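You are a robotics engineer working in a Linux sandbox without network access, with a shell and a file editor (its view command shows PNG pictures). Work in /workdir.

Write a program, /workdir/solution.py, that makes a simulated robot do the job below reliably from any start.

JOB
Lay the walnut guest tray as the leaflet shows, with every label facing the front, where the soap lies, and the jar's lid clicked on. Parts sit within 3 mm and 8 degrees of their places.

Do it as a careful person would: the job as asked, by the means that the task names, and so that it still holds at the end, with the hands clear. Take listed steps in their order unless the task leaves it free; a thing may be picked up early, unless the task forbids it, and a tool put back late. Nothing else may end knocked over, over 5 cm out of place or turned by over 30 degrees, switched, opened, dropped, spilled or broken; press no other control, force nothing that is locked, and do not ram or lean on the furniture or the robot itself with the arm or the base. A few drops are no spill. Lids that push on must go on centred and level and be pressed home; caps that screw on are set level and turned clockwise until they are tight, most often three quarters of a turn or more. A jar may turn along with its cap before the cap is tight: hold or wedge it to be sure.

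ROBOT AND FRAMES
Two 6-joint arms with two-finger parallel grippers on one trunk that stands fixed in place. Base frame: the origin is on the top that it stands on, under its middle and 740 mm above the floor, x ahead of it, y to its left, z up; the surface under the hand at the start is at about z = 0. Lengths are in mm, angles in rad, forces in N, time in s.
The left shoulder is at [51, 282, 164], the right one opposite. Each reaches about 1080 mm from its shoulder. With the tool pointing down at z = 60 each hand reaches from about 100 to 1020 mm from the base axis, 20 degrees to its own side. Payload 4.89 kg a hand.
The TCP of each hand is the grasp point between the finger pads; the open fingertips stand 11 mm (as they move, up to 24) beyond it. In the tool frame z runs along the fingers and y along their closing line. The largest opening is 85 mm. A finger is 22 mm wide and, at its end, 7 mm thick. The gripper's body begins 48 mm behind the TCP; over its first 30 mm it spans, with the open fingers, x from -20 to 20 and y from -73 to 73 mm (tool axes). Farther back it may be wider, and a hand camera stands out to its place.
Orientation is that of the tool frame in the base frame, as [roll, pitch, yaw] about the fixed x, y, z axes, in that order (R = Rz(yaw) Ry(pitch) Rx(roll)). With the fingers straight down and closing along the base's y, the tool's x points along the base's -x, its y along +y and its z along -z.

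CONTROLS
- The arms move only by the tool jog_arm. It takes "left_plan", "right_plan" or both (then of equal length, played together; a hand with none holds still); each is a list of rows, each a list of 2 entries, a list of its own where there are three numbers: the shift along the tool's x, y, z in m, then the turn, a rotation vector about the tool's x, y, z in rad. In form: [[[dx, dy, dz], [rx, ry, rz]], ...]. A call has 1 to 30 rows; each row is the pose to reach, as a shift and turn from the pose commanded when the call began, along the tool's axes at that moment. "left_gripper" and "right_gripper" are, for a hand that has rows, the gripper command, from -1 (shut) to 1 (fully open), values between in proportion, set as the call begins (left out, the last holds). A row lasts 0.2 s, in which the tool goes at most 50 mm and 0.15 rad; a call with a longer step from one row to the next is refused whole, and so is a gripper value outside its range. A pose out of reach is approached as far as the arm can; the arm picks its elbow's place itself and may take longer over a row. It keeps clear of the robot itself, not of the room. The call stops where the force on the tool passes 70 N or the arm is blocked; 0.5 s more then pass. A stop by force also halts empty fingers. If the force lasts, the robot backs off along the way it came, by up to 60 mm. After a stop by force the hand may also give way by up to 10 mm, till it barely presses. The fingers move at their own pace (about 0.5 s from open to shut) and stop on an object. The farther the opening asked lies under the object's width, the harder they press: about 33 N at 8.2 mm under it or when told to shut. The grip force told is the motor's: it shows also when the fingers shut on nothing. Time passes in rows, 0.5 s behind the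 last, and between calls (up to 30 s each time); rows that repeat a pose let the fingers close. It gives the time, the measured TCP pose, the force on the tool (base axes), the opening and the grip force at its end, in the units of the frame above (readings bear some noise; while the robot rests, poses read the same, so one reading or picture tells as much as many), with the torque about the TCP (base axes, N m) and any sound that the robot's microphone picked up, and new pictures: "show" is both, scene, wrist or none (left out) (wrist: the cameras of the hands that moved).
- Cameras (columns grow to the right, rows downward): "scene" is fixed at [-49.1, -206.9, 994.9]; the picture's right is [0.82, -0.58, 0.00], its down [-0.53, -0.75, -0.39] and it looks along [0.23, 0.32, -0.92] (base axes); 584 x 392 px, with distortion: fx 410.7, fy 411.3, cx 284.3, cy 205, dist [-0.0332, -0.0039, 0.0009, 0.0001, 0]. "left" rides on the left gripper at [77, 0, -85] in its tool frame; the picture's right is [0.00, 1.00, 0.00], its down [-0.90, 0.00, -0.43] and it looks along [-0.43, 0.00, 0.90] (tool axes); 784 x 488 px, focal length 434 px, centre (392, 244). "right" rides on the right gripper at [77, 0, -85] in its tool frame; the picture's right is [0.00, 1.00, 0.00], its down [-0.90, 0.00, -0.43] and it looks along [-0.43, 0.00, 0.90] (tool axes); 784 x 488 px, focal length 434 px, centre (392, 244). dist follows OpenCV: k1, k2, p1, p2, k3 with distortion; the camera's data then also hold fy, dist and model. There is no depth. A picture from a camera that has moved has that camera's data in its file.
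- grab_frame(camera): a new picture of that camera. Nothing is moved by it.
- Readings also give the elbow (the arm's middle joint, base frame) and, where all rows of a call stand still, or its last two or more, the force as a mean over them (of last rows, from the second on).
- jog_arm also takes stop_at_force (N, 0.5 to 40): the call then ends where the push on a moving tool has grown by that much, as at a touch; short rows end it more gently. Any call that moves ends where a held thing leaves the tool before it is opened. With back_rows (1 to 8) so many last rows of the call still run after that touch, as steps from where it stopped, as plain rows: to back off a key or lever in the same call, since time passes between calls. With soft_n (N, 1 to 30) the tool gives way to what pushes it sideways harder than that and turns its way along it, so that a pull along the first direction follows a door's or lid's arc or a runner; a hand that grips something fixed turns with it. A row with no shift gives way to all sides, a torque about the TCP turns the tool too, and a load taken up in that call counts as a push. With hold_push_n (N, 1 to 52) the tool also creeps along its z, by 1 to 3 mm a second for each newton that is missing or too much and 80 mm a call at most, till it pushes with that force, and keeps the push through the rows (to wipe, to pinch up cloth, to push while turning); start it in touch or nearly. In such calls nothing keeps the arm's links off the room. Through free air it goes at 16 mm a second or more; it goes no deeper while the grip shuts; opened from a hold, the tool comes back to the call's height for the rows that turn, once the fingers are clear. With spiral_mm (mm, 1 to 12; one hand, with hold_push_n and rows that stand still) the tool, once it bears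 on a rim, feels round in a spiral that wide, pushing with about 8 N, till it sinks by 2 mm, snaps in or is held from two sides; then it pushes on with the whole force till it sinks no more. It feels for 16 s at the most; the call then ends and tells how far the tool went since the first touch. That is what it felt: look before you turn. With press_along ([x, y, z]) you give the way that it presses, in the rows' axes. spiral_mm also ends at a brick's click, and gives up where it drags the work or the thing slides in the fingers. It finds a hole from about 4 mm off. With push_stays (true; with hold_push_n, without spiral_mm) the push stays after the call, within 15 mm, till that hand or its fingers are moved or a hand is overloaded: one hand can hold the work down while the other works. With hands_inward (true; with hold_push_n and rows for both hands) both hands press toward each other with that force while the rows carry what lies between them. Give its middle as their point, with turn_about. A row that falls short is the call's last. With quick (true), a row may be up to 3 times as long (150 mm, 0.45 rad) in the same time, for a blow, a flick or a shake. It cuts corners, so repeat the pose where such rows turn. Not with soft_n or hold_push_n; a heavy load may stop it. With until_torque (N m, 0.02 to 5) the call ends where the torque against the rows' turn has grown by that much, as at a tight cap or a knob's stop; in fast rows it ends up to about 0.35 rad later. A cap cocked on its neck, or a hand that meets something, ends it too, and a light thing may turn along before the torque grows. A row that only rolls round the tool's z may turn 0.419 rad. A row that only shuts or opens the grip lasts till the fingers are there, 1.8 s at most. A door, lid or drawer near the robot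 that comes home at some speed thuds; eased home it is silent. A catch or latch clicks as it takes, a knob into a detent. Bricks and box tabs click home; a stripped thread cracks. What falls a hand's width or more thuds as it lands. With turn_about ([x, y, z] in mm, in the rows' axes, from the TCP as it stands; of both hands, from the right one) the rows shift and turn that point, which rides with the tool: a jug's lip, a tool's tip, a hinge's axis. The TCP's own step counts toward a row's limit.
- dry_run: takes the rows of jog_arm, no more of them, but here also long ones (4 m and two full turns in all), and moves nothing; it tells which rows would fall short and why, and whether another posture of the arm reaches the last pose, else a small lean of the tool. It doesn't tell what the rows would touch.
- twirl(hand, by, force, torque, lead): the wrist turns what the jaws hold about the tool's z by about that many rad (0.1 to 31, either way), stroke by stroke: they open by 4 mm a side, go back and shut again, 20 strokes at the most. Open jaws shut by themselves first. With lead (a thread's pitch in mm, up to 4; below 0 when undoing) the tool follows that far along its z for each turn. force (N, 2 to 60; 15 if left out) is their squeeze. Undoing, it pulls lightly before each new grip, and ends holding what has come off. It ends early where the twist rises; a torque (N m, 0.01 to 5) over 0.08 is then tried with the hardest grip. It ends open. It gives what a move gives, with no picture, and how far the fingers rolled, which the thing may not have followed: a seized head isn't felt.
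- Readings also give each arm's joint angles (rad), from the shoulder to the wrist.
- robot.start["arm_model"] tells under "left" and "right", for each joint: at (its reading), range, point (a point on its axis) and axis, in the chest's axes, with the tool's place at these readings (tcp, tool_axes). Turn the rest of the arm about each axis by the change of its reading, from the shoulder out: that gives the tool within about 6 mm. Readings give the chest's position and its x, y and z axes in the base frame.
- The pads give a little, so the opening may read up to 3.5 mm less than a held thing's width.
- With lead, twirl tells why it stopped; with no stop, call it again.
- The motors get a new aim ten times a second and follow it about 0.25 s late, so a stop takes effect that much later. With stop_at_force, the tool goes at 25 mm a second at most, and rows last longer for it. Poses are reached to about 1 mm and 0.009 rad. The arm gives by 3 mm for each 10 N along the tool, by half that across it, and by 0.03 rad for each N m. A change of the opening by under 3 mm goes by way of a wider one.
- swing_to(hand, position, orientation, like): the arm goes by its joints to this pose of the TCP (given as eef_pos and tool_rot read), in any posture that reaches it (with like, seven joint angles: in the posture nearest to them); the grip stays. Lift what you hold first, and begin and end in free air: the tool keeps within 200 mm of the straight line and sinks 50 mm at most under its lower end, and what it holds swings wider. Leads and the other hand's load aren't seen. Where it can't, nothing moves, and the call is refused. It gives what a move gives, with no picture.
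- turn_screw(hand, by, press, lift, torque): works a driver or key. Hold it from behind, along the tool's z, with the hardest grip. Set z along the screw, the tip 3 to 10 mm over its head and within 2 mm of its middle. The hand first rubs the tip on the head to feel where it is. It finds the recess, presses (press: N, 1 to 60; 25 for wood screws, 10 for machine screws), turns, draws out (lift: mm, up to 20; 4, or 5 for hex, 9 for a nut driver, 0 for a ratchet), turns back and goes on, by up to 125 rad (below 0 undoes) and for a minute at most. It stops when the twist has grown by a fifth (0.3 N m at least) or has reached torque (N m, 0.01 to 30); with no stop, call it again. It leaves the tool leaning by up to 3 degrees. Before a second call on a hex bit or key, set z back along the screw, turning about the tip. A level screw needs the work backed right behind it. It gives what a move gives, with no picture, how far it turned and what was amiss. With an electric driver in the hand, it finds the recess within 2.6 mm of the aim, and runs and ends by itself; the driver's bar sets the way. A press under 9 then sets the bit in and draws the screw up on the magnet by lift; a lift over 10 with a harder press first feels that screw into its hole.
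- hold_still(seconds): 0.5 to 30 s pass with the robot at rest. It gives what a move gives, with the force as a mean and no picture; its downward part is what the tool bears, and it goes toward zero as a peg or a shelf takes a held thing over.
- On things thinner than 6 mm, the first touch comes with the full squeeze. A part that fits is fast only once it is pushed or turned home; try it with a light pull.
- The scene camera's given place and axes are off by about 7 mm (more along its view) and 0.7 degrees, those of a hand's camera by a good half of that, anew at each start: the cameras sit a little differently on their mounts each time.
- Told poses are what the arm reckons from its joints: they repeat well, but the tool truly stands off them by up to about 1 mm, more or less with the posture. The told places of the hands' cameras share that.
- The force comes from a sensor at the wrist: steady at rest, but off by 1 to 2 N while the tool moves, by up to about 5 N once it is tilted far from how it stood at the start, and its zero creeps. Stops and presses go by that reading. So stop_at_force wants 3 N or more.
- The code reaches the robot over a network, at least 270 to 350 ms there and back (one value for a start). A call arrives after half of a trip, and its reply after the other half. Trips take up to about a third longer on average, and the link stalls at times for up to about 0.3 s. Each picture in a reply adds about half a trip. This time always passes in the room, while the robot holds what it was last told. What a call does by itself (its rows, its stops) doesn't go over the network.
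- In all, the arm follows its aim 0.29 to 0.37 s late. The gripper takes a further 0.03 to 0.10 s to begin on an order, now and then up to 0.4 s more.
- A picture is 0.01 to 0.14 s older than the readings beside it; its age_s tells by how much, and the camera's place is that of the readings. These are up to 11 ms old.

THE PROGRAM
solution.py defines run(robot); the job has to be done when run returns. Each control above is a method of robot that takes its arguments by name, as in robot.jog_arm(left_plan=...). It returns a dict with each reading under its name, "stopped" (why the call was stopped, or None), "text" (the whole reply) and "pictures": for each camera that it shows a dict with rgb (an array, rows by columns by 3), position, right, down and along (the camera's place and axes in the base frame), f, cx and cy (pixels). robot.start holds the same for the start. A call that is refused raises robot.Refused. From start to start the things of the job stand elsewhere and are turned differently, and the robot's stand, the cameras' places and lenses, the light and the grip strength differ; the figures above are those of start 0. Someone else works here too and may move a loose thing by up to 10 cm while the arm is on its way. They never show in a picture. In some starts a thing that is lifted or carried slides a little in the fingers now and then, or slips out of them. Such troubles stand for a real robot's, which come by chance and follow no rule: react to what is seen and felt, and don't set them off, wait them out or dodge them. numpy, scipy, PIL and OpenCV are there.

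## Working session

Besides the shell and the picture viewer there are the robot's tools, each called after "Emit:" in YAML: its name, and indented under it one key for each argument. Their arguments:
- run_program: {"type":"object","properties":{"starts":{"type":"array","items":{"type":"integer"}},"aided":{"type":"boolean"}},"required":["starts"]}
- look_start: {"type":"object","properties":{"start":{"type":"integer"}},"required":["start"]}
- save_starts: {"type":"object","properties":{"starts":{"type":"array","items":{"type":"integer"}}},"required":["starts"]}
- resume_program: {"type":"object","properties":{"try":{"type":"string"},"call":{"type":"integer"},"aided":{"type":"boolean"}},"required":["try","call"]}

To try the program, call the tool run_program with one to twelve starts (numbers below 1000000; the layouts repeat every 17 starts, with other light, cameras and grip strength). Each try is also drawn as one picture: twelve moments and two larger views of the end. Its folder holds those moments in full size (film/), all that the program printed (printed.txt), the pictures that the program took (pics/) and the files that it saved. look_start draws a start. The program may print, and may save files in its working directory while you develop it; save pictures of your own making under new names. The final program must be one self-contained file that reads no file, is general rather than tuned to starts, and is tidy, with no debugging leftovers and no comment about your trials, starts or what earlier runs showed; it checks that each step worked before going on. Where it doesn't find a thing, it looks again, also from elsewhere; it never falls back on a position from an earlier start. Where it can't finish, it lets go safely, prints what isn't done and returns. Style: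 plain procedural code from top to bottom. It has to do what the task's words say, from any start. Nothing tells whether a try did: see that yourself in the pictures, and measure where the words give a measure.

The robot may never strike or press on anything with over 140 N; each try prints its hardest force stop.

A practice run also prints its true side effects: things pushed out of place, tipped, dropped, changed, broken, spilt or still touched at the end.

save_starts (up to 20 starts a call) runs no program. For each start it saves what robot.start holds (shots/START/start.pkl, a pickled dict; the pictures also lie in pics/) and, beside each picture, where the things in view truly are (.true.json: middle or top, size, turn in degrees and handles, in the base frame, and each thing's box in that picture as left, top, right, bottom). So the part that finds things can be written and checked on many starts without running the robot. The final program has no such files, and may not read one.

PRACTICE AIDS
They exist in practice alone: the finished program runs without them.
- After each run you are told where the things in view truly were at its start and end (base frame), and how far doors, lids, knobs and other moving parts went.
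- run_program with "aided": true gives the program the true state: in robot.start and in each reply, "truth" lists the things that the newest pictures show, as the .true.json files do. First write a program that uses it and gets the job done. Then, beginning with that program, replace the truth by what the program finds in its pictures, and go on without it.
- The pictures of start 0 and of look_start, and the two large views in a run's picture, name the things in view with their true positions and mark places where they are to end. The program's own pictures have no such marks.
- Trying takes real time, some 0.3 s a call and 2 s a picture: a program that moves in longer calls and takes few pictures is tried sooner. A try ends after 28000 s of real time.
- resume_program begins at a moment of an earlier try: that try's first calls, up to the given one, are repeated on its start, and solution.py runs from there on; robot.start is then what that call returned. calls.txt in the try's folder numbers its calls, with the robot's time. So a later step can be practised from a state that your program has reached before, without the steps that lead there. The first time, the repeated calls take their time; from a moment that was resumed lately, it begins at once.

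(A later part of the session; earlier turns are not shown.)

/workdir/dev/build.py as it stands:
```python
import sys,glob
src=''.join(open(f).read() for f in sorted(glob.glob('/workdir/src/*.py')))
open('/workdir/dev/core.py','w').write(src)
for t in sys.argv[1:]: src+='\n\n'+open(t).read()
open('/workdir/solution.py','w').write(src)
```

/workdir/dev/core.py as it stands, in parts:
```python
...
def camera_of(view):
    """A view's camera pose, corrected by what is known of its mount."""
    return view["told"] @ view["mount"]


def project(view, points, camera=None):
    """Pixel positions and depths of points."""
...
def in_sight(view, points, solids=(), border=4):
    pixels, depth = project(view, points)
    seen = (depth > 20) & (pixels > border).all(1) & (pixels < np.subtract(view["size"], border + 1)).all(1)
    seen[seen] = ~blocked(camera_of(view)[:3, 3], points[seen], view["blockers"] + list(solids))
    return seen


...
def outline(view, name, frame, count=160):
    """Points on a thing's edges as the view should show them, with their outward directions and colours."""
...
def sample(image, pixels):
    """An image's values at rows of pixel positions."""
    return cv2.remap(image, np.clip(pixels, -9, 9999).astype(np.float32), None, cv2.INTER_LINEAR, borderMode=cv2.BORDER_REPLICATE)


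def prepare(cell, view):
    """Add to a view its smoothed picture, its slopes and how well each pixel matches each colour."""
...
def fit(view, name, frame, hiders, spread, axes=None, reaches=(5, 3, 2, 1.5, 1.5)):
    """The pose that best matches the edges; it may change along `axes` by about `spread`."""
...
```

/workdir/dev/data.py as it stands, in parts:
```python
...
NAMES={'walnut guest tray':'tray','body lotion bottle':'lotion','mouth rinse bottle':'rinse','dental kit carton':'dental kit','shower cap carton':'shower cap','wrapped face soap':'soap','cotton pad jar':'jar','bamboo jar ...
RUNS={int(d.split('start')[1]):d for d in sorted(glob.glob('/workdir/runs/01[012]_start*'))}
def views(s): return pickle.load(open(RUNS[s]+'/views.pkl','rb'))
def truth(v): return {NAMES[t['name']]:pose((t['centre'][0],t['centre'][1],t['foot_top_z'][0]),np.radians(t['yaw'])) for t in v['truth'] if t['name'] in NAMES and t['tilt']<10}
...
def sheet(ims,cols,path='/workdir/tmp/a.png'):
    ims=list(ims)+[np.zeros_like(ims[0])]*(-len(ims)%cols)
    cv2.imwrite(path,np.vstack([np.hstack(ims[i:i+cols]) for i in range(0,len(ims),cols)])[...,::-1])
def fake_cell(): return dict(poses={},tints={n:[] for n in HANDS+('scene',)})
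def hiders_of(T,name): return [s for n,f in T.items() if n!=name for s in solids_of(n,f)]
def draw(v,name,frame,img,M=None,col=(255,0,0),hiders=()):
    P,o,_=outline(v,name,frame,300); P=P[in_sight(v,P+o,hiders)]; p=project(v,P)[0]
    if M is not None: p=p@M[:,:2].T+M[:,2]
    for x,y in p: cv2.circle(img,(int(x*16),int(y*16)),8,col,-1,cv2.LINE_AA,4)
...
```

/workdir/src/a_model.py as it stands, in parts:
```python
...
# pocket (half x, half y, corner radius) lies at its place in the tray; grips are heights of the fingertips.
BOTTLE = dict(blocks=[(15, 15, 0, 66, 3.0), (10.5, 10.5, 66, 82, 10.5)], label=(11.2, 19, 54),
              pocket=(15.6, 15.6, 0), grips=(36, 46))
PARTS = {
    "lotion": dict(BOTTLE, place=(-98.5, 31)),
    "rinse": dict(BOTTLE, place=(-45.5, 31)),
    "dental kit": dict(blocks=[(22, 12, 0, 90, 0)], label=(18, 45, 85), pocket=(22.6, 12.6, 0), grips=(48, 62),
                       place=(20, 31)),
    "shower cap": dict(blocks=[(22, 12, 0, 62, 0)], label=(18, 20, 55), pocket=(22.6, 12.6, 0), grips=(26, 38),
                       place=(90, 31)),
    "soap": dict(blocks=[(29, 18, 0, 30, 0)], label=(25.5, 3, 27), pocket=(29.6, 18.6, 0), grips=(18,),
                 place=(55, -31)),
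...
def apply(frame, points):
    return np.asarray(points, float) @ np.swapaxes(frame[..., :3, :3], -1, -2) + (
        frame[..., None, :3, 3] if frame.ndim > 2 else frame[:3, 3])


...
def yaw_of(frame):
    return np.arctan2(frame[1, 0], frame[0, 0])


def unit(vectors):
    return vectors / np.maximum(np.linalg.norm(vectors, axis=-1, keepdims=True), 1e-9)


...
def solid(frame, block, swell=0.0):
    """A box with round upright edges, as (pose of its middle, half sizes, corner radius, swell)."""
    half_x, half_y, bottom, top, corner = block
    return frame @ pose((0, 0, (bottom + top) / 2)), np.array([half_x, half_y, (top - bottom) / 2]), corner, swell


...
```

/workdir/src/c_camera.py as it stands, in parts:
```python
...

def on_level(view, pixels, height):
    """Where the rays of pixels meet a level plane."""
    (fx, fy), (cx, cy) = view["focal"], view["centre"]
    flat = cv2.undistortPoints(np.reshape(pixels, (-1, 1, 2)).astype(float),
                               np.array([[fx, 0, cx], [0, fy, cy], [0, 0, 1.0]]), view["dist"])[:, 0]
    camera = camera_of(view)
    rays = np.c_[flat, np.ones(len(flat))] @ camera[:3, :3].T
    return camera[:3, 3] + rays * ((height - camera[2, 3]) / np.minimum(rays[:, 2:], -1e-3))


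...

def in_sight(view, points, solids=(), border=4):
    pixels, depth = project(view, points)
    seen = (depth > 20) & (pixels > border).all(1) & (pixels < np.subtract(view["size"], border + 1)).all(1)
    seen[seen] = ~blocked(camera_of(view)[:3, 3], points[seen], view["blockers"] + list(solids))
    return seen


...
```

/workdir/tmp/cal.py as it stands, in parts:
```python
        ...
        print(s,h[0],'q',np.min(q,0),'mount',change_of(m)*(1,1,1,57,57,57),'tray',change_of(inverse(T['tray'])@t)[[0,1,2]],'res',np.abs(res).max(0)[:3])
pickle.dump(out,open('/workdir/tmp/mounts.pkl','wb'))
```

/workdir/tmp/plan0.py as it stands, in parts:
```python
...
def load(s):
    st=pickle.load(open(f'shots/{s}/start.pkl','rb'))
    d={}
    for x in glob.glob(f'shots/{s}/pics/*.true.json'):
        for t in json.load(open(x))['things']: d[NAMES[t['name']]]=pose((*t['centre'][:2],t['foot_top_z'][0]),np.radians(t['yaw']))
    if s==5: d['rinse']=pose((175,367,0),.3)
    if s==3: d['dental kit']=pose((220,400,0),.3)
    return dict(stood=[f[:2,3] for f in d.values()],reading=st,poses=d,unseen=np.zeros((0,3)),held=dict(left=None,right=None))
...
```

View /workdir/start0/pics/000_scene.png

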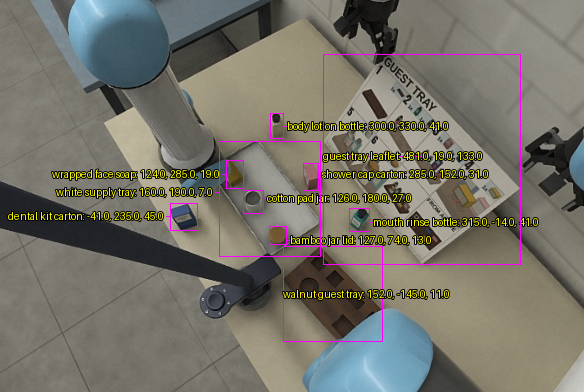

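```bash
cd /workdir && python dev/build.py && cat > tmp/v.py <<'E'
import sys; sys.path.insert(0,'/workdir/dev')
from data import *
ims=[]
for s in (0,3,6):
    V=views(s); vs=[v for v in V if v['tag']=='search'][:2]
    print(s,len(V),[v['tag'] for v in V].count('search'))
    ims+=[v['rgb'] for v in vs]
sheet(ims,2)
E
python tmp/v.py; python - <<'E'
import json,glob
d=json.load(open(glob.glob('/workdir/shots/0/pics/*scene.true.json')[0]))
for t in d['things']: print(t)
E
```

```text
0 76 4
3 39 2
6 84 2
{'name': 'walnut guest tray', 'centre': [152.0, -145.0, 11.0], 'size': [256.0, 122.0, 21.0], 'yaw': -83.0, 'tilt': 0, 'foot_top_z': [0.0, 21.0], 'box': [283, 246, 382, 341]}
{'name': 'body lotion bottle', 'centre': [300.0, 330.0, 41.0], 'size': [30.0, 30.0, 82.0], 'yaw': 166.0, 'tilt': 0, 'foot_top_z': [0.0, 82.0], 'box': [270, 113, 283, 138]}
{'name': 'mouth rinse bottle', 'centre': [315.0, -14.0, 41.0], 'size': [30.0, 30.0, 82.0], 'yaw': -77.0, 'tilt': 0, 'foot_top_z': [0.0, 82.0], 'box': [349, 208, 369, 231]}
{'name': 'dental kit carton', 'centre': [-41.0, 235.0, 45.0], 'size': [44.0, 24.0, 90.0], 'yaw': -16.0, 'tilt': 0, 'foot_top_z': [0.0, 90.0], 'box': [170, 203, 197, 230]}
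{'name': 'shower cap carton', 'centre': [285.0, 152.0, 31.0], 'size': [44.0, 24.0, 62.0], 'yaw': -109.0, 'tilt': 0, 'foot_top_z': [0.0, 62.0], 'box': [303, 163, 318, 190]}
{'name': 'wrapped face soap', 'centre': [124.0, 285.0, 19.0], 'size': [58.0, 36.0, 30.0], 'yaw': -90.0, 'tilt': 0, 'foot_top_z': [4.0, 34.0], 'box': [226, 160, 243, 188]}
{'name': 'cotton pad jar', 'centre': [126.0, 180.0, 27.0], 'size': [45.0, 45.0, 46.0], 'yaw': -90.0, 'tilt': 0, 'foot_top_z': [4.0, 50.0], 'box': [243, 190, 263, 213]}
{'name': 'bamboo jar lid', 'centre': [127.0, 74.0, 13.0], 'size': [45.0, 45.0, 17.0], 'yaw': 79.0, 'tilt': 0, 'foot_top_z': [4.0, 21.0], 'box': [269, 226, 286, 244]}
{'name': 'guest tray leaflet', 'centre': [481.0, 19.0, 133.0], 'size': [420.0, 193.0, 265.0], 'yaw': -92.0, 'tilt': 0, 'foot_top_z': [0.0, 265.0], 'box': [323, 54, 520, 264]}
{'name': 'white supply tray', 'centre': [160.0, 190.0, 7.0], 'size': [300.0, 160.0, 14.0], 'yaw': -90.0, 'tilt': 0, 'foot_top_z': [0.0, 14.0], 'box': [219, 141, 320, 256]}
```

View /workdir/tmp/a.png

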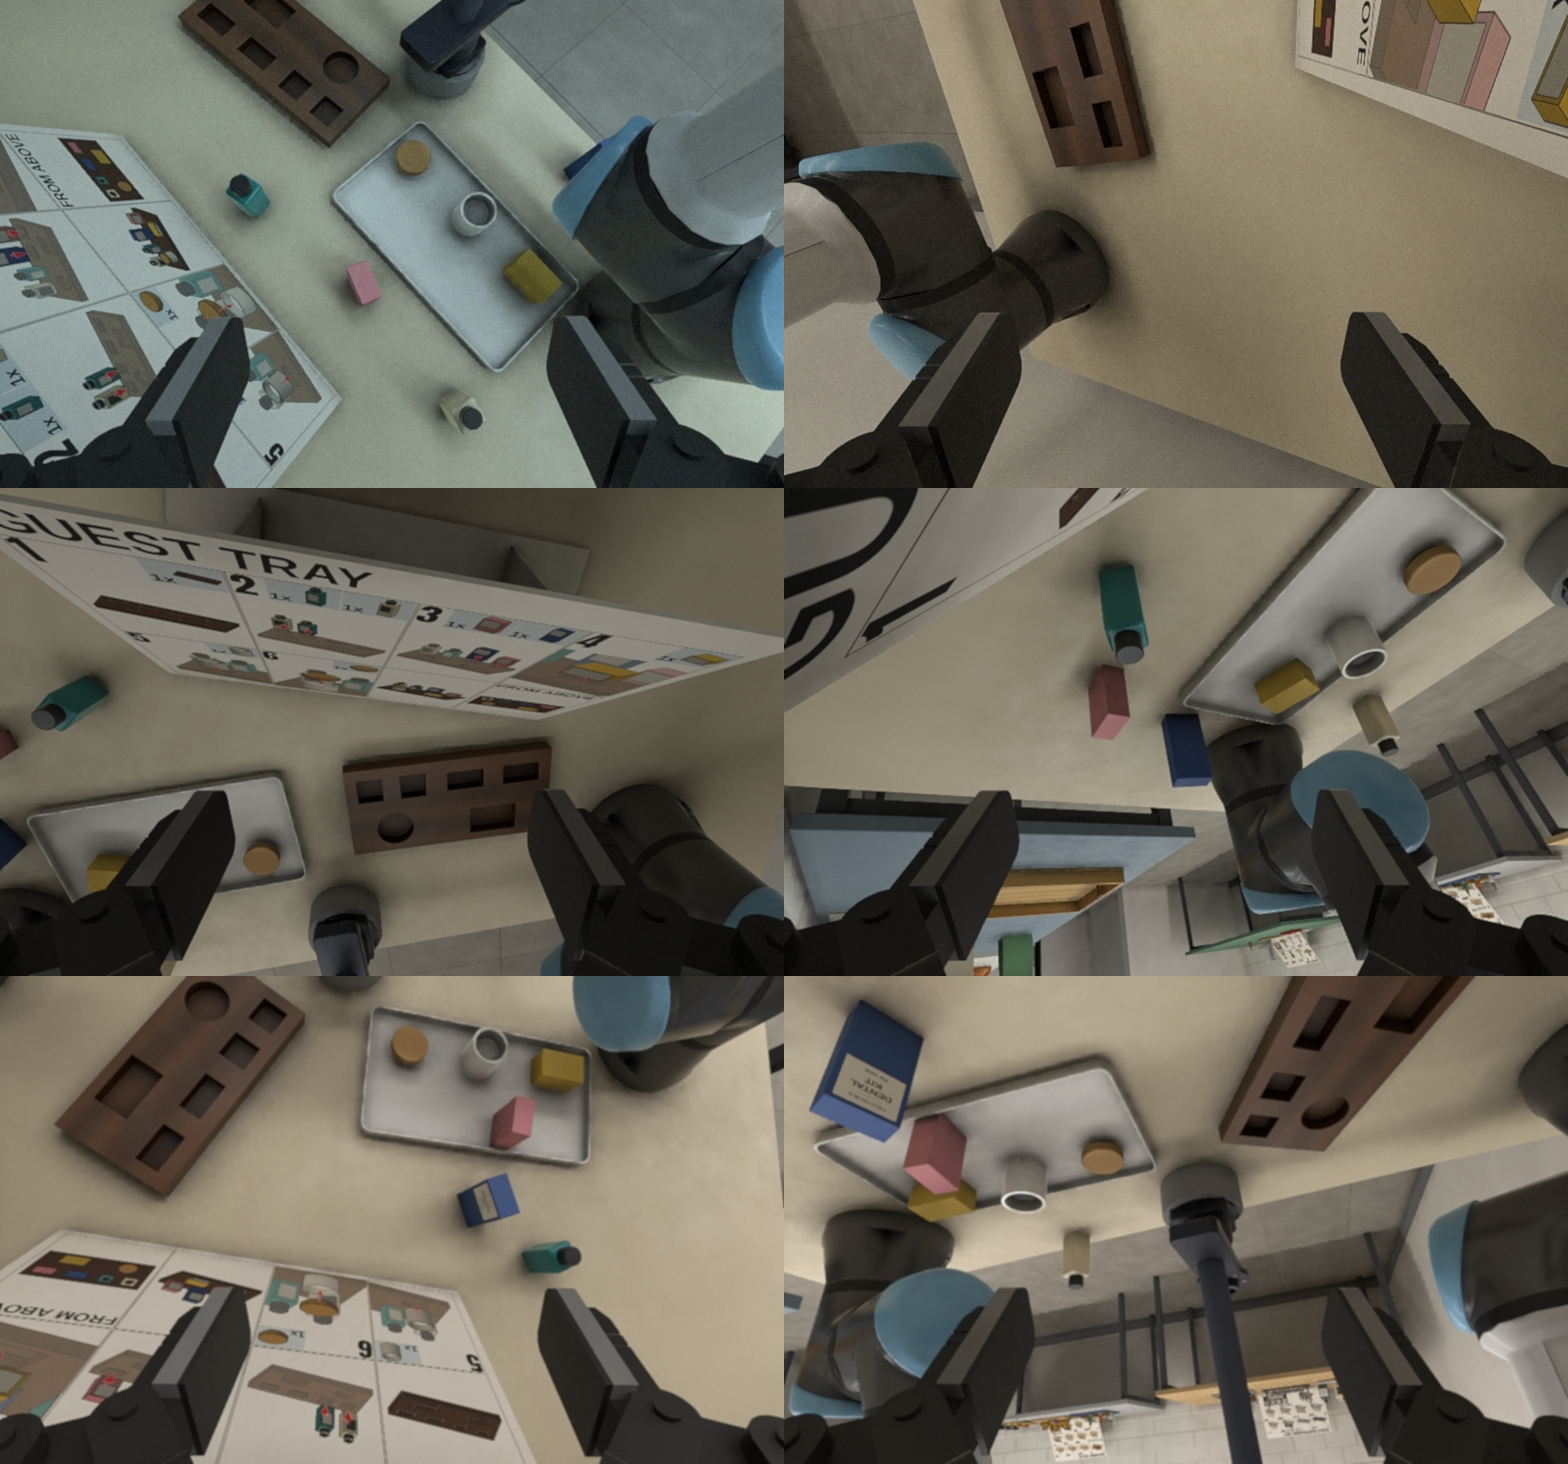

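```bash
cd /workdir && cat > tmp/lab.py <<'E'
import sys; sys.path.insert(0,'/workdir/dev')
from data import *
M=pickle.load(open('/workdir/tmp/mounts.pkl','rb'))
best={n:[] for n in list(PARTS)[:5]}
for s in (0,2,5,6,9,12,13,14):
    V=views(s); cell=fake_cell()
    for v in V:
        if (s,v['camera']) not in M or any(v['held'].values()): continue
        v['mount']=M[s,v['camera']]; T=truth(v); eye=camera_of(v)[:3,3]
        for n in best:
            if n not in T: continue
            hx,hy,_,top,_=PARTS[n]['blocks'][0]
            P=apply(T[n],[(x,-hy-.5,z) for x in (-hx,0,hx) for z in (1,top/2,top)])
            if not in_sight(v,P,hiders_of(T,n)).all(): continue
            d=eye-P.mean(0); c=unit(d)@-T[n][:3,1]
            if c>.3: best[n].append((c/np.linalg.norm(d),s,v,T))
ims=[]
for n,L in best.items():
    L.sort(key=lambda x:-x[0])
    for _,s,v,T in L[:2]:
        cell=fake_cell(); cell['poses']=T; prepare(cell,v)
        f=fit(v,n,T[n],hiders_of(T,n),(3,3,1,.01,.01,.05))
        hy=PARTS[n]['blocks'][0][1]
        z,x=np.mgrid[95:-5:-.2,-32:32:.2]
        im=sample(v['rgb'],project(v,apply(f,np.stack([x,np.full_like(x,-hy),z],-1).reshape(-1,3)))[0].reshape(*x.shape,2))
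        im=np.clip(im*1.3,0,255).astype(np.uint8)
        for k in range(0,95,10): im[int((95-k)*5),:12]=(255,0,0); cv2.putText(im,str(k),(12,int((95-k)*5)+4),0,.4,(255,0,0))
        for k in range(-30,31,10): im[:12,int((k+32)*5)]=(255,0,0)
        ims.append(im)
sheet(ims,5)
E
python tmp/lab.py
```

```text
(no output)
```

View /workdir/tmp/a.png

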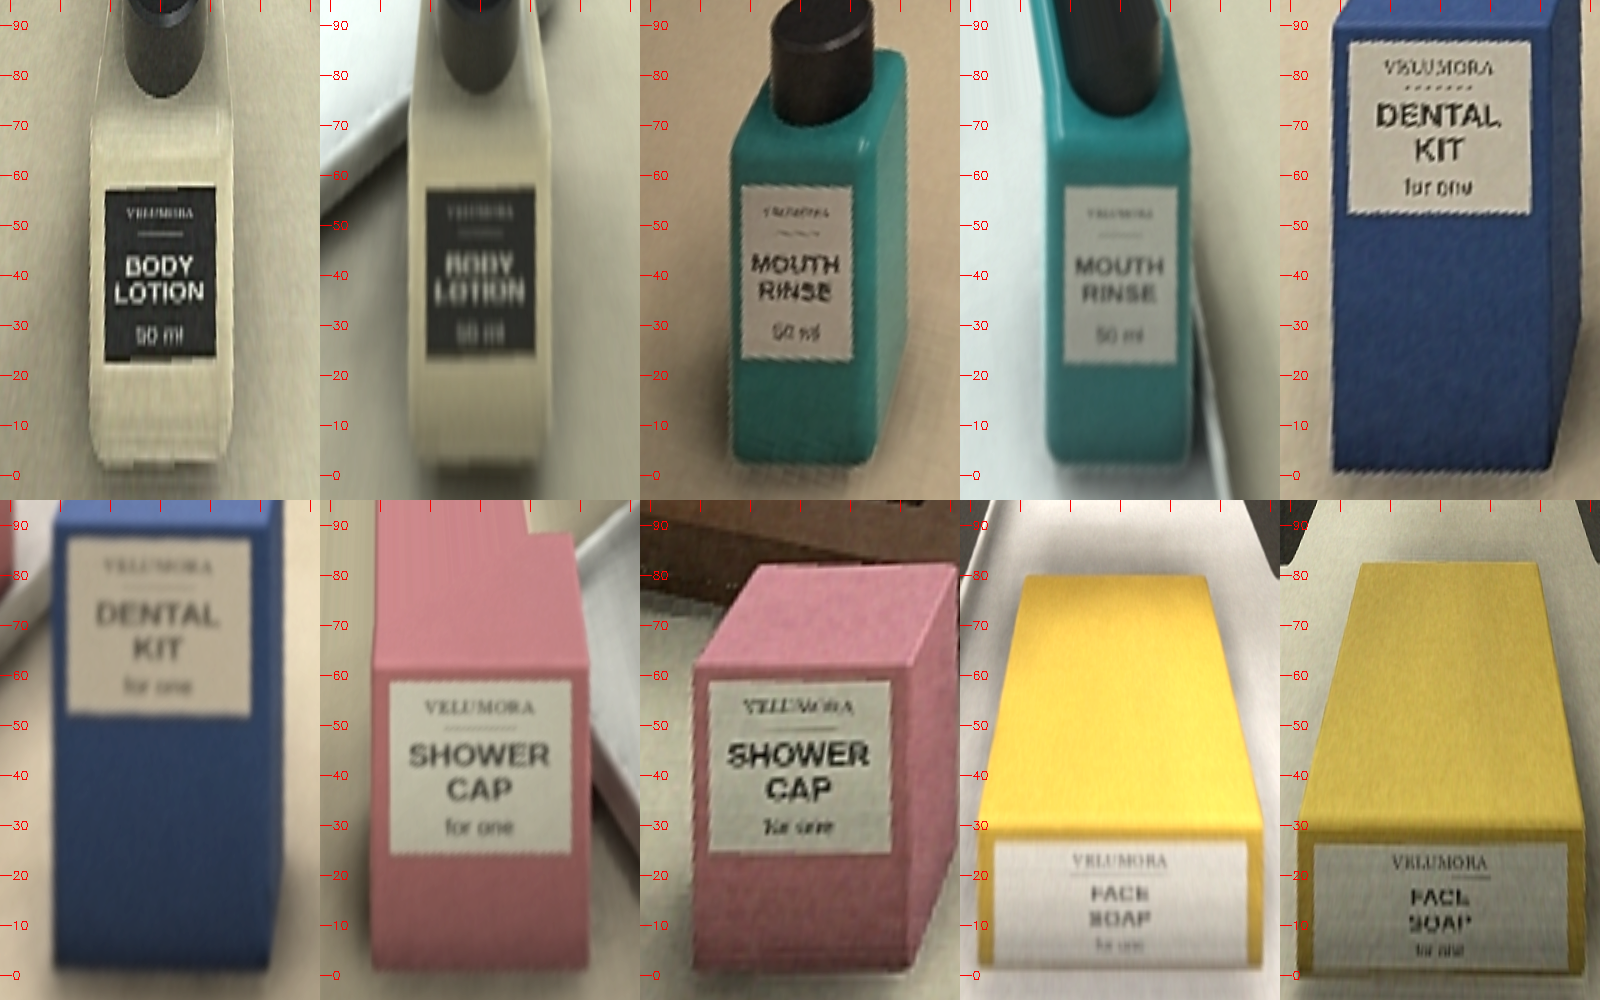

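```bash
cd /workdir && python - <<'E'
import re
p='src/a_model.py'; s=open(p).read()
s=s.replace("label=(11.2, 19, 54)","label=(11.3, 22.5, 58)").replace("label=(18, 45, 85)","label=(18.4, 52, 87)").replace("label=(18, 20, 55)","label=(18.4, 24, 59)").replace("label=(25.5, 3, 27)","label=(25.4, 1, 27)")
open(p,'w').write(s)
p='src/c_camera.py'; s=open(p).read()
a=s.index('def on_level'); b=s.index('def in_sight')
s=s[:a]+'''def first_hit(eye, rays, solids):
    """At what multiple of its length each ray from the eye first meets a solid."""
    nearest = np.full(len(rays), 1e6)
    slabs = np.array([[1, 0, 0], [0, 1, 0], [0, 0, 1], [0.7071, 0.7071, 0], [0.7071, -0.7071, 0]])
    for frame, half, corner, swell in solids:
        diagonal = 0.7071 * (half[0] + half[1] - 2 * corner) + corner
        reach = np.r_[half, diagonal, diagonal][:, None] + swell
        axes = slabs @ frame[:3, :3].T
        start, pace = axes @ (eye - frame[:3, 3])[:, None], axes @ rays.T + 1e-9
        first, second = (-reach - start) / pace, (reach - start) / pace
        enter, leave = np.minimum(first, second).max(0), np.maximum(first, second).min(0)
        nearest = np.where((enter < leave) & (enter > 0), np.minimum(nearest, enter), nearest)
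    return nearest


def blocked(eye, points, solids):
    """Which of the points are hidden from the eye."""
    return first_hit(eye, points - eye, solids) < 0.995


def depth_picture(view, solids):
    """The depth of the nearest solid at every fourth pixel; none at all along the picture's border."""
    (fx, fy), (cx, cy), camera = view["focal"], view["centre"], camera_of(view)
    pixels = np.dstack(np.meshgrid(*(np.arange(0.0, size, 4) for size in view["size"])))
    flat = cv2.undistortPoints(pixels.reshape(-1, 1, 2), np.array([[fx, 0, cx], [0, fy, cy], [0, 0, 1.0]]), view["dist"])
    depths = first_hit(camera[:3, 3], np.c_[flat[:, 0], np.ones(len(flat))] @ camera[:3, :3].T, solids)
    return np.pad(depths.reshape(pixels.shape[:2])[1:-1, 1:-1], 1)


'''+s[b:]
open(p,'w').write(s)
E
cat > tmp/leaf.py <<'E'
import sys; sys.path.insert(0,'/workdir/dev')
from data import *
M=pickle.load(open('/workdir/tmp/mounts.pkl','rb'))
ims=[]
for s in sorted(RUNS):
    V=views(s); T={}
    for v in V[:10]: T={**truth(v),**T}
    print(s,{n:(T[n][:2,3].astype(int).tolist(),int(np.degrees(yaw_of(T[n])))) for n in('leaflet','tray','supply')})
    if s in (0,6,9,12):
        v=max([v for v in V if v['tag']=='search' and (s,v['camera']) in M],key=lambda v:in_sight(v,outline(v,'leaflet',T['leaflet'])[0]).sum()); v['mount']=M[s,v['camera']]
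        im=v['rgb'].copy(); draw(v,'leaflet',T['leaflet'],im); draw(v,'supply',T['supply'],im); ims.append(im)
sheet(ims,2)
E
python dev/build.py; python tmp/leaf.py
```

```text
0 {'leaflet': ([481, 19], -92), 'tray': ([152, -145], -83), 'supply': ([160, 190], -89)}
1 {'leaflet': ([486, 30], -92), 'tray': ([132, -162], -82), 'supply': ([160, 190], -89)}
2 {'leaflet': ([491, -28], -88), 'tray': ([191, -200], -92), 'supply': ([170, 167], -102)}
3 {'leaflet': ([408, -105], -106), 'tray': ([167, -161], -92), 'supply': ([159, 187], -89)}
4 {'leaflet': ([470, 25], -81), 'tray': ([135, -176], -79), 'supply': ([160, 140], -89)}
5 {'leaflet': ([496, 3], -89), 'tray': ([135, -121], -97), 'supply': ([143, 194], -84)}
6 {'leaflet': ([478, -81], -98), 'tray': ([175, -166], -31), 'supply': ([159, 174], -94)}
7 {'leaflet': ([472, -100], -97), 'tray': ([178, -223], 141), 'supply': ([160, 190], -89)}
8 {'leaflet': ([461, -105], -82), 'tray': ([143, -151], -96), 'supply': ([143, 168], -89)}
9 {'leaflet': ([509, -53], -89), 'tray': ([205, -193], -9), 'supply': ([169, 186], -92)}
10 {'leaflet': ([497, -126], -91), 'tray': ([128, -107], -89), 'supply': ([160, 190], -89)}
11 {'leaflet': ([478, -62], -81), 'tray': ([150, -143], -85), 'supply': ([248, 186], -87)}Traceback (most recent call last):
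  File "/workdir/tmp/leaf.py", line 8, in <module>
    print(s,{n:(T[n][:2,3].astype(int).tolist(),int(np.degrees(yaw_of(T[n])))) for n in('leaflet','tray','supply')})
                ~^^^
KeyError: 'leaflet'
```

View /workdir/tmp/a.png

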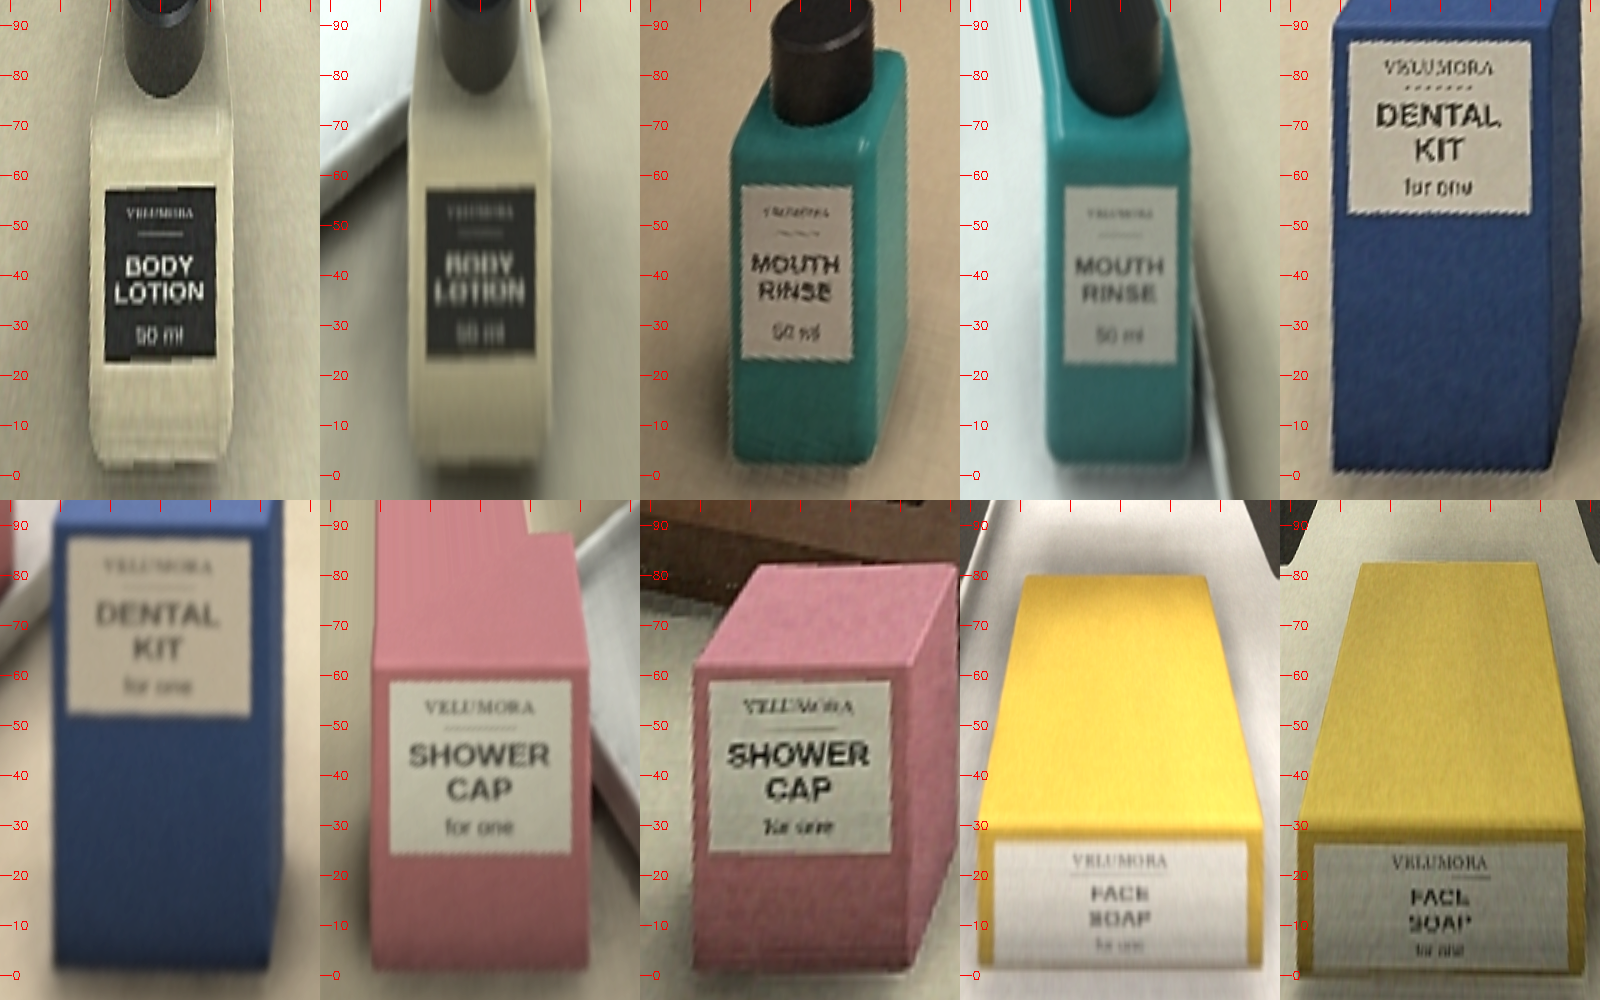

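```bash
cd /workdir && cat > tmp/leaf.py <<'E'
import sys; sys.path.insert(0,'/workdir/dev')
from data import *
M=pickle.load(open('/workdir/tmp/mounts.pkl','rb'))
ims=[]
for s in (0,6,9,12,13,14,15,16):
    V=views(s); T={}
    for v in V[:10]: T={**truth(v),**T}
    if s>11: print(s,[t for v in V[:1] for t in v['truth'] if 'leaflet' in t['name']],{n:(T[n][:2,3].astype(int).tolist(),int(np.degrees(yaw_of(T[n])))) for n in('leaflet','tray','supply') if n in T})
    if s in (0,6,9):
        v=max([v for v in V if v['tag']=='search' and (s,v['camera']) in M],key=lambda v:in_sight(v,outline(v,'leaflet',T['leaflet'])[0]).sum()); v['mount']=M[s,v['camera']]
        im=v['rgb'].copy(); draw(v,'leaflet',T['leaflet'],im); draw(v,'supply',T['supply'],im); ims.append(im)
    if s==12: ims.append(cv2.resize(V[0]['rgb'],(784,488)))
sheet(ims,2)
E
python tmp/leaf.py
```

```text
12 [] {'tray': ([168, 119], 84)}
13 [{'name': 'guest tray leaflet', 'centre': [421.0, -149.0, 133.0], 'size': [420.0, 193.0, 265.0], 'yaw': -94.0, 'tilt': 0, 'foot_top_z': [0.0, 265.0]}] {'leaflet': ([421, -149], -94), 'tray': ([108, -180], -85), 'supply': ([160, 140], -89)}
14 [{'name': 'guest tray leaflet', 'centre': [390.0, -93.0, 133.0], 'size': [420.0, 193.0, 265.0], 'yaw': -92.0, 'tilt': 0, 'foot_top_z': [0.0, 265.0]}] {'leaflet': ([390, -93], -92), 'tray': ([150, -167], -85), 'supply': ([164, 176], -88)}
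15 [{'name': 'guest tray leaflet', 'centre': [493.0, -49.0, 133.0], 'size': [420.0, 193.0, 265.0], 'yaw': -95.0, 'tilt': 0, 'foot_top_z': [0.0, 265.0]}] {'leaflet': ([493, -49], -95), 'tray': ([153, -187], 77), 'supply': ([156, 185], -89)}
16 [{'name': 'guest tray leaflet', 'centre': [446.0, -118.0, 133.0], 'size': [420.0, 193.0, 265.0], 'yaw': -79.0, 'tilt': 0, 'foot_top_z': [0.0, 265.0]}] {'leaflet': ([446, -118], -79), 'tray': ([143, -154], -92), 'supply': ([160, 190], -89)}
```

View /workdir/tmp/a.png

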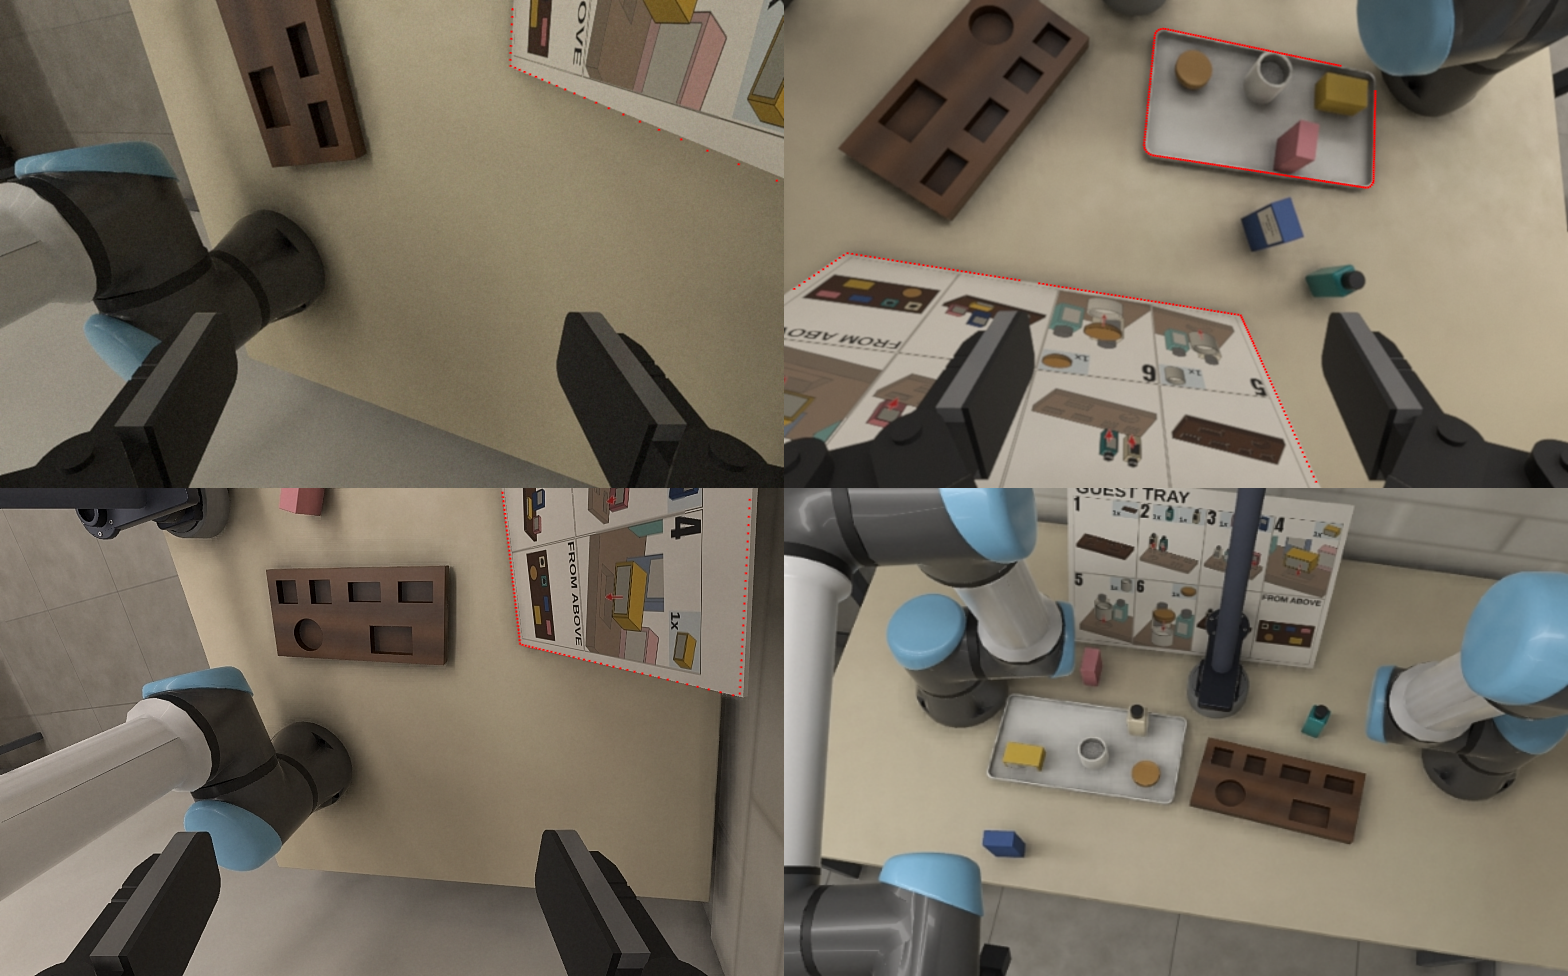

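```bash
cd /workdir && cat > tmp/t.py <<'E'
import sys; sys.path.insert(0,'/workdir/dev')
from data import *
V=views(12)
seen={}
for v in V:
    for t in v['truth']: seen.setdefault(t['name'],t)
for t in seen.values(): print(t)
print([v['tag'] for v in V[:20]]); print(V[0]['told'])
sheet([v['rgb'] for v in V if v['tag']=='search'][:4],2)
E
python tmp/t.py; head -5 runs/011_start12/log.txt | cut -c1-250
```

```text
{'name': 'walnut guest tray', 'centre': [168.0, 119.0, 11.0], 'size': [256.0, 122.0, 21.0], 'yaw': 84.0, 'tilt': 0, 'foot_top_z': [0.0, 21.0]}
{'name': 'body lotion bottle', 'centre': [90.0, -117.0, 45.0], 'size': [30.0, 30.0, 82.0], 'yaw': 2.0, 'tilt': 0, 'foot_top_z': [4.0, 86.0]}
{'name': 'mouth rinse bottle', 'centre': [43.0, 164.0, 41.0], 'size': [30.0, 30.0, 82.0], 'yaw': -16.0, 'tilt': 0, 'foot_top_z': [0.0, 82.0]}
{'name': 'dental kit carton', 'centre': [334.0, -273.0, 45.0], 'size': [44.0, 24.0, 90.0], 'yaw': -83.0, 'tilt': 0, 'foot_top_z': [0.0, 90.0]}
{'name': 'shower cap carton', 'centre': [-3.0, -211.0, 31.0], 'size': [44.0, 24.0, 62.0], 'yaw': 0.0, 'tilt': 0, 'foot_top_z': [0.0, 62.0]}
{'name': 'wrapped face soap', 'centre': [176.0, -285.0, 19.0], 'size': [58.0, 36.0, 30.0], 'yaw': 90.0, 'tilt': 0, 'foot_top_z': [4.0, 34.0]}
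{'name': 'cotton pad jar', 'centre': [155.0, -177.0, 27.0], 'size': [45.0, 45.0, 46.0], 'yaw': 87.0, 'tilt': 0, 'foot_top_z': [4.0, 50.0]}
{'name': 'bamboo jar lid', 'centre': [174.0, -90.0, 13.0], 'size': [45.0, 45.0, 17.0], 'yaw': 90.0, 'tilt': 0, 'foot_top_z': [4.0, 21.0]}
{'name': 'white supply tray', 'centre': [140.0, -190.0, 7.0], 'size': [300.0, 160.0, 14.0], 'yaw': 90.0, 'tilt': 0, 'foot_top_z': [0.0, 14.0]}
{'name': 'guest tray leaflet', 'centre': [-166.0, -57.0, 133.0], 'size': [420.0, 193.0, 265.0], 'yaw': 91.0, 'tilt': 0, 'foot_top_z': [0.0, 265.0]}
['start', 'start', 'start', 'search', 'search', 'search', 'search', 'search', 'search', 'search', 'search', 'search', 'search', 'search', 'search', 'search', 'search', 'tray', 'tray', 'tray']
[[  -0.15    0.92   -0.35  518.1 ]
 [   0.99    0.14   -0.05    6.1 ]
 [   0.     -0.35   -0.94 1076.5 ]
 [   0.      0.      0.      1.  ]]
found False 17 ['dental kit', 'jar', 'lid', 'lotion', 'rinse', 'shower cap', 'soap', 'supply', 'tray']
  ! 57 142.0 ["left hand out of reach, approached as far as the arm can: row 22 (row 22: the arm would meet the robot's body; short by 4.0 mm and 0.017 rad)"]
lotion 210.5 ('left', np.float64(0.62), False)
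  grip left 30 30.0 27.4 [-0.4 -0.3  0.2]
  inhand over lotion [([126.0, 25.0, 157.0], 84.0, 0, [116.0, 199.0])] centre err [-0.2   0.66  0.21] 30.0
```

View /workdir/tmp/a.png

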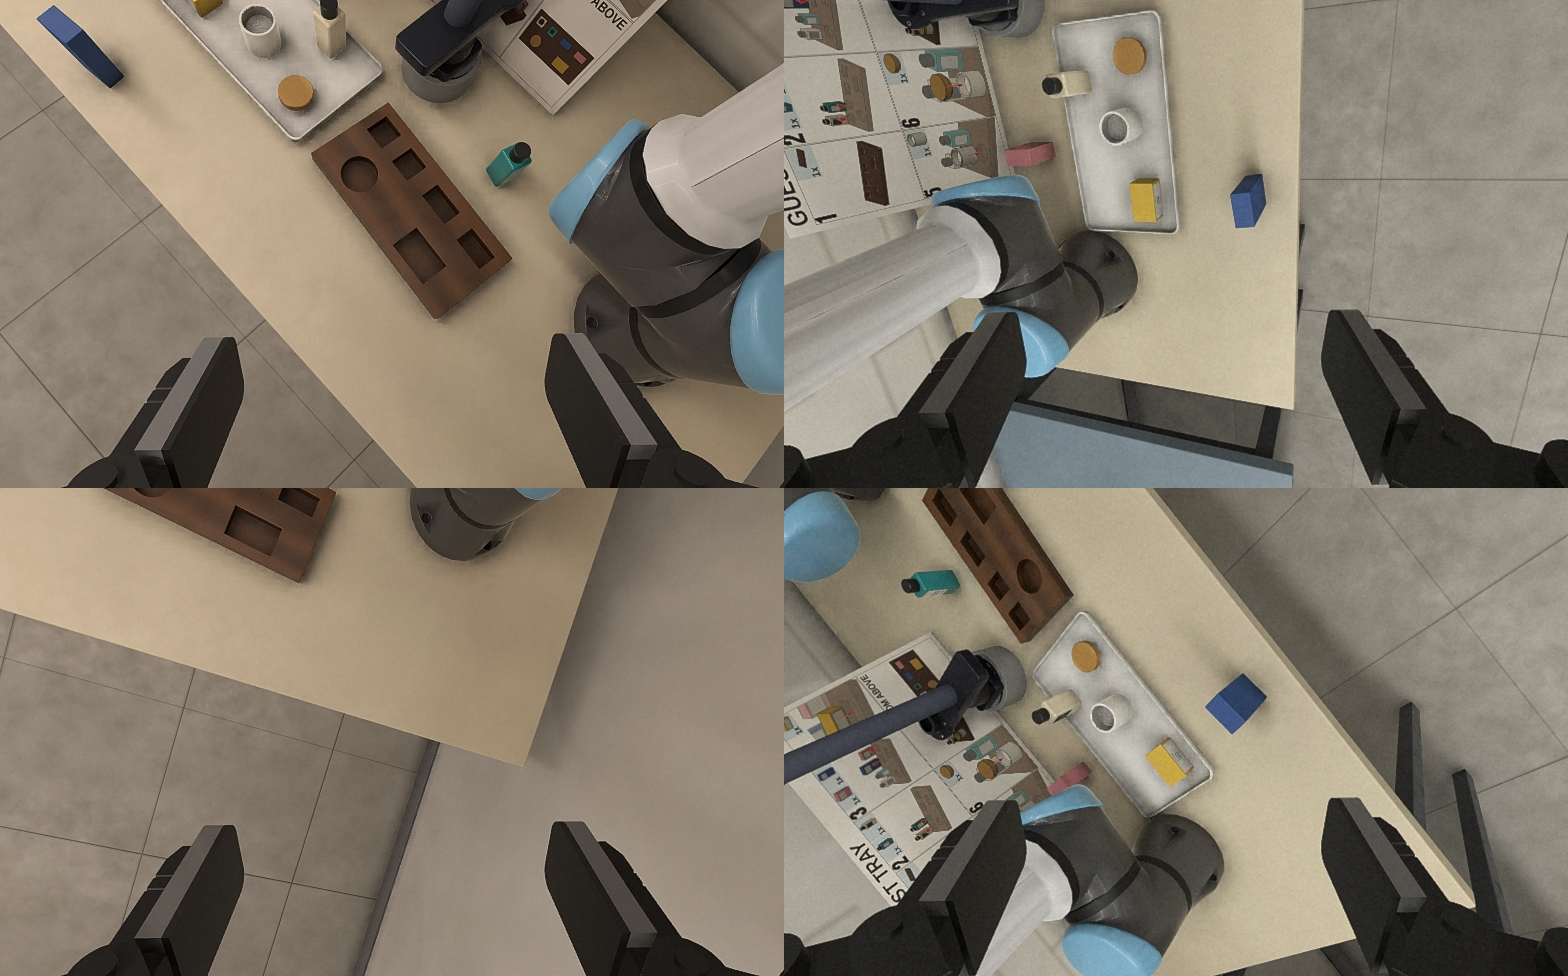

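```bash
cd /workdir && cat > tmp/col2.py <<'E'
import sys; sys.path.insert(0,'/workdir/dev')
from data import *
import core
M=pickle.load(open('/workdir/tmp/mounts.pkl','rb'))
# dump a light-weight data set for faster tests
out={}
for s in sorted(RUNS):
    V=views(s); first={}
    for v in V:
        if v['tag'] not in('start','search','tray'): break
        first={**truth(v),**first}
    for v in V:
        for n,f in truth(v).items():
            if n in('leaflet','supply'): first.setdefault(n,f)
    for v in V:
        T=dict(first) if v['tag'] in('start','search','tray') else {**{n:first[n] for n in('leaflet','supply')},**v['known']}
        for t in v['truth']:
            if t['tilt']>=10: T.pop(NAMES.get(t['name']),None)
        T.update(truth(v)); v['T']=T; v['cal']=M.get((s,v['camera']))
    pickle.dump(V,open(RUNS[s]+'/views.pkl','wb'))
    cell=fake_cell(); rows=[]
    for v in [v for v in V if v['tag'] in('tray',) or v['camera']=='scene']:
        if v['cal'] is not None: v['mount']=v['cal']
        cell['poses']=v['T']; prepare(cell,v)
        sm=cv2.GaussianBlur(v['rgb'].astype(np.float32),(0,0),1.0); L=np.log(sm+1); tint=np.dstack([L[...,0]-L[...,1],L[...,2]-L[...,1]])
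        tints=np.array(cell['tints'][v['camera']][:1500]); crowd=(np.abs(tints[:,None]-tints[::5]).max(2)<.025).sum(1); base=np.median(tints[np.abs(tints-tints[crowd.argmax()]).max(1)<.04],axis=0)
        P=apply(v['T']['tray'],np.c_[np.random.uniform((-120,-53),(120,53),(400,2)),np.full(400,21)]); P=P[in_sight(v,P,hiders_of(v['T'],'tray'))]
        p=project(v,P)[0].astype(int); rows.append(np.c_[tint[p[:,1],p[:,0]]-base,v['light'][p[:,1],p[:,0]]])
    r=np.vstack(rows); print(s,*np.percentile(r,[5,50,95],axis=0).T)
E
python tmp/col2.py
```

```text
0 [0.07 0.18 0.33] [-0.22 -0.03  0.07] [-1.98 -0.97 -0.63]
1 [0.07 0.16 0.28] [-0.17 -0.02  0.08] [-1.99 -0.99 -0.61]
2 [0.07 0.17 0.4 ] [-0.3  -0.02  0.08] [-2.17 -0.95 -0.58]
3 [0.08 0.2  0.37] [-0.29 -0.06  0.07] [-2.15 -1.06 -0.57]
4 [0.07 0.2  0.55] [-0.47 -0.06  0.06] [-2.62 -0.96 -0.52]
5 [0.05 0.16 0.37] [-0.25 -0.    0.08] [-2.16 -0.86 -0.57]
6 [0.07 0.2  0.49] [-0.37 -0.06  0.08] [-2.48 -1.02 -0.64]
7 [0.07 0.21 0.48] [-0.47 -0.08  0.07] [-2.37 -1.03 -0.65]
8 [0.07 0.18 0.4 ] [-0.33 -0.04  0.07] [-2.19 -0.89 -0.55]
9 [0.06 0.19 0.42] [-0.29 -0.05  0.09] [-2.2  -0.97 -0.6 ]
10 [0.06 0.16 0.33] [-0.21 -0.01  0.08] [-2.04 -0.94 -0.62]
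11 [0.07 0.18 0.32] [-0.23 -0.04  0.06] [-1.9  -0.97 -0.6 ]
12 [0.13 0.23 0.49] [-0.47 -0.11  0.02] [-2.51 -1.15 -0.87]
13 [0.07 0.18 0.43] [-0.35 -0.03  0.08] [-2.23 -0.96 -0.52]
14 [0.09 0.18 0.38] [-0.28 -0.04  0.06] [-2.04 -0.91 -0.56]
15 [0.07 0.2  0.41] [-0.37 -0.07  0.06] [-2.24 -0.98 -0.63]
16 [0.07 0.17 0.27] [-0.17 -0.03  0.07] [-1.73 -0.91 -0.56]
```

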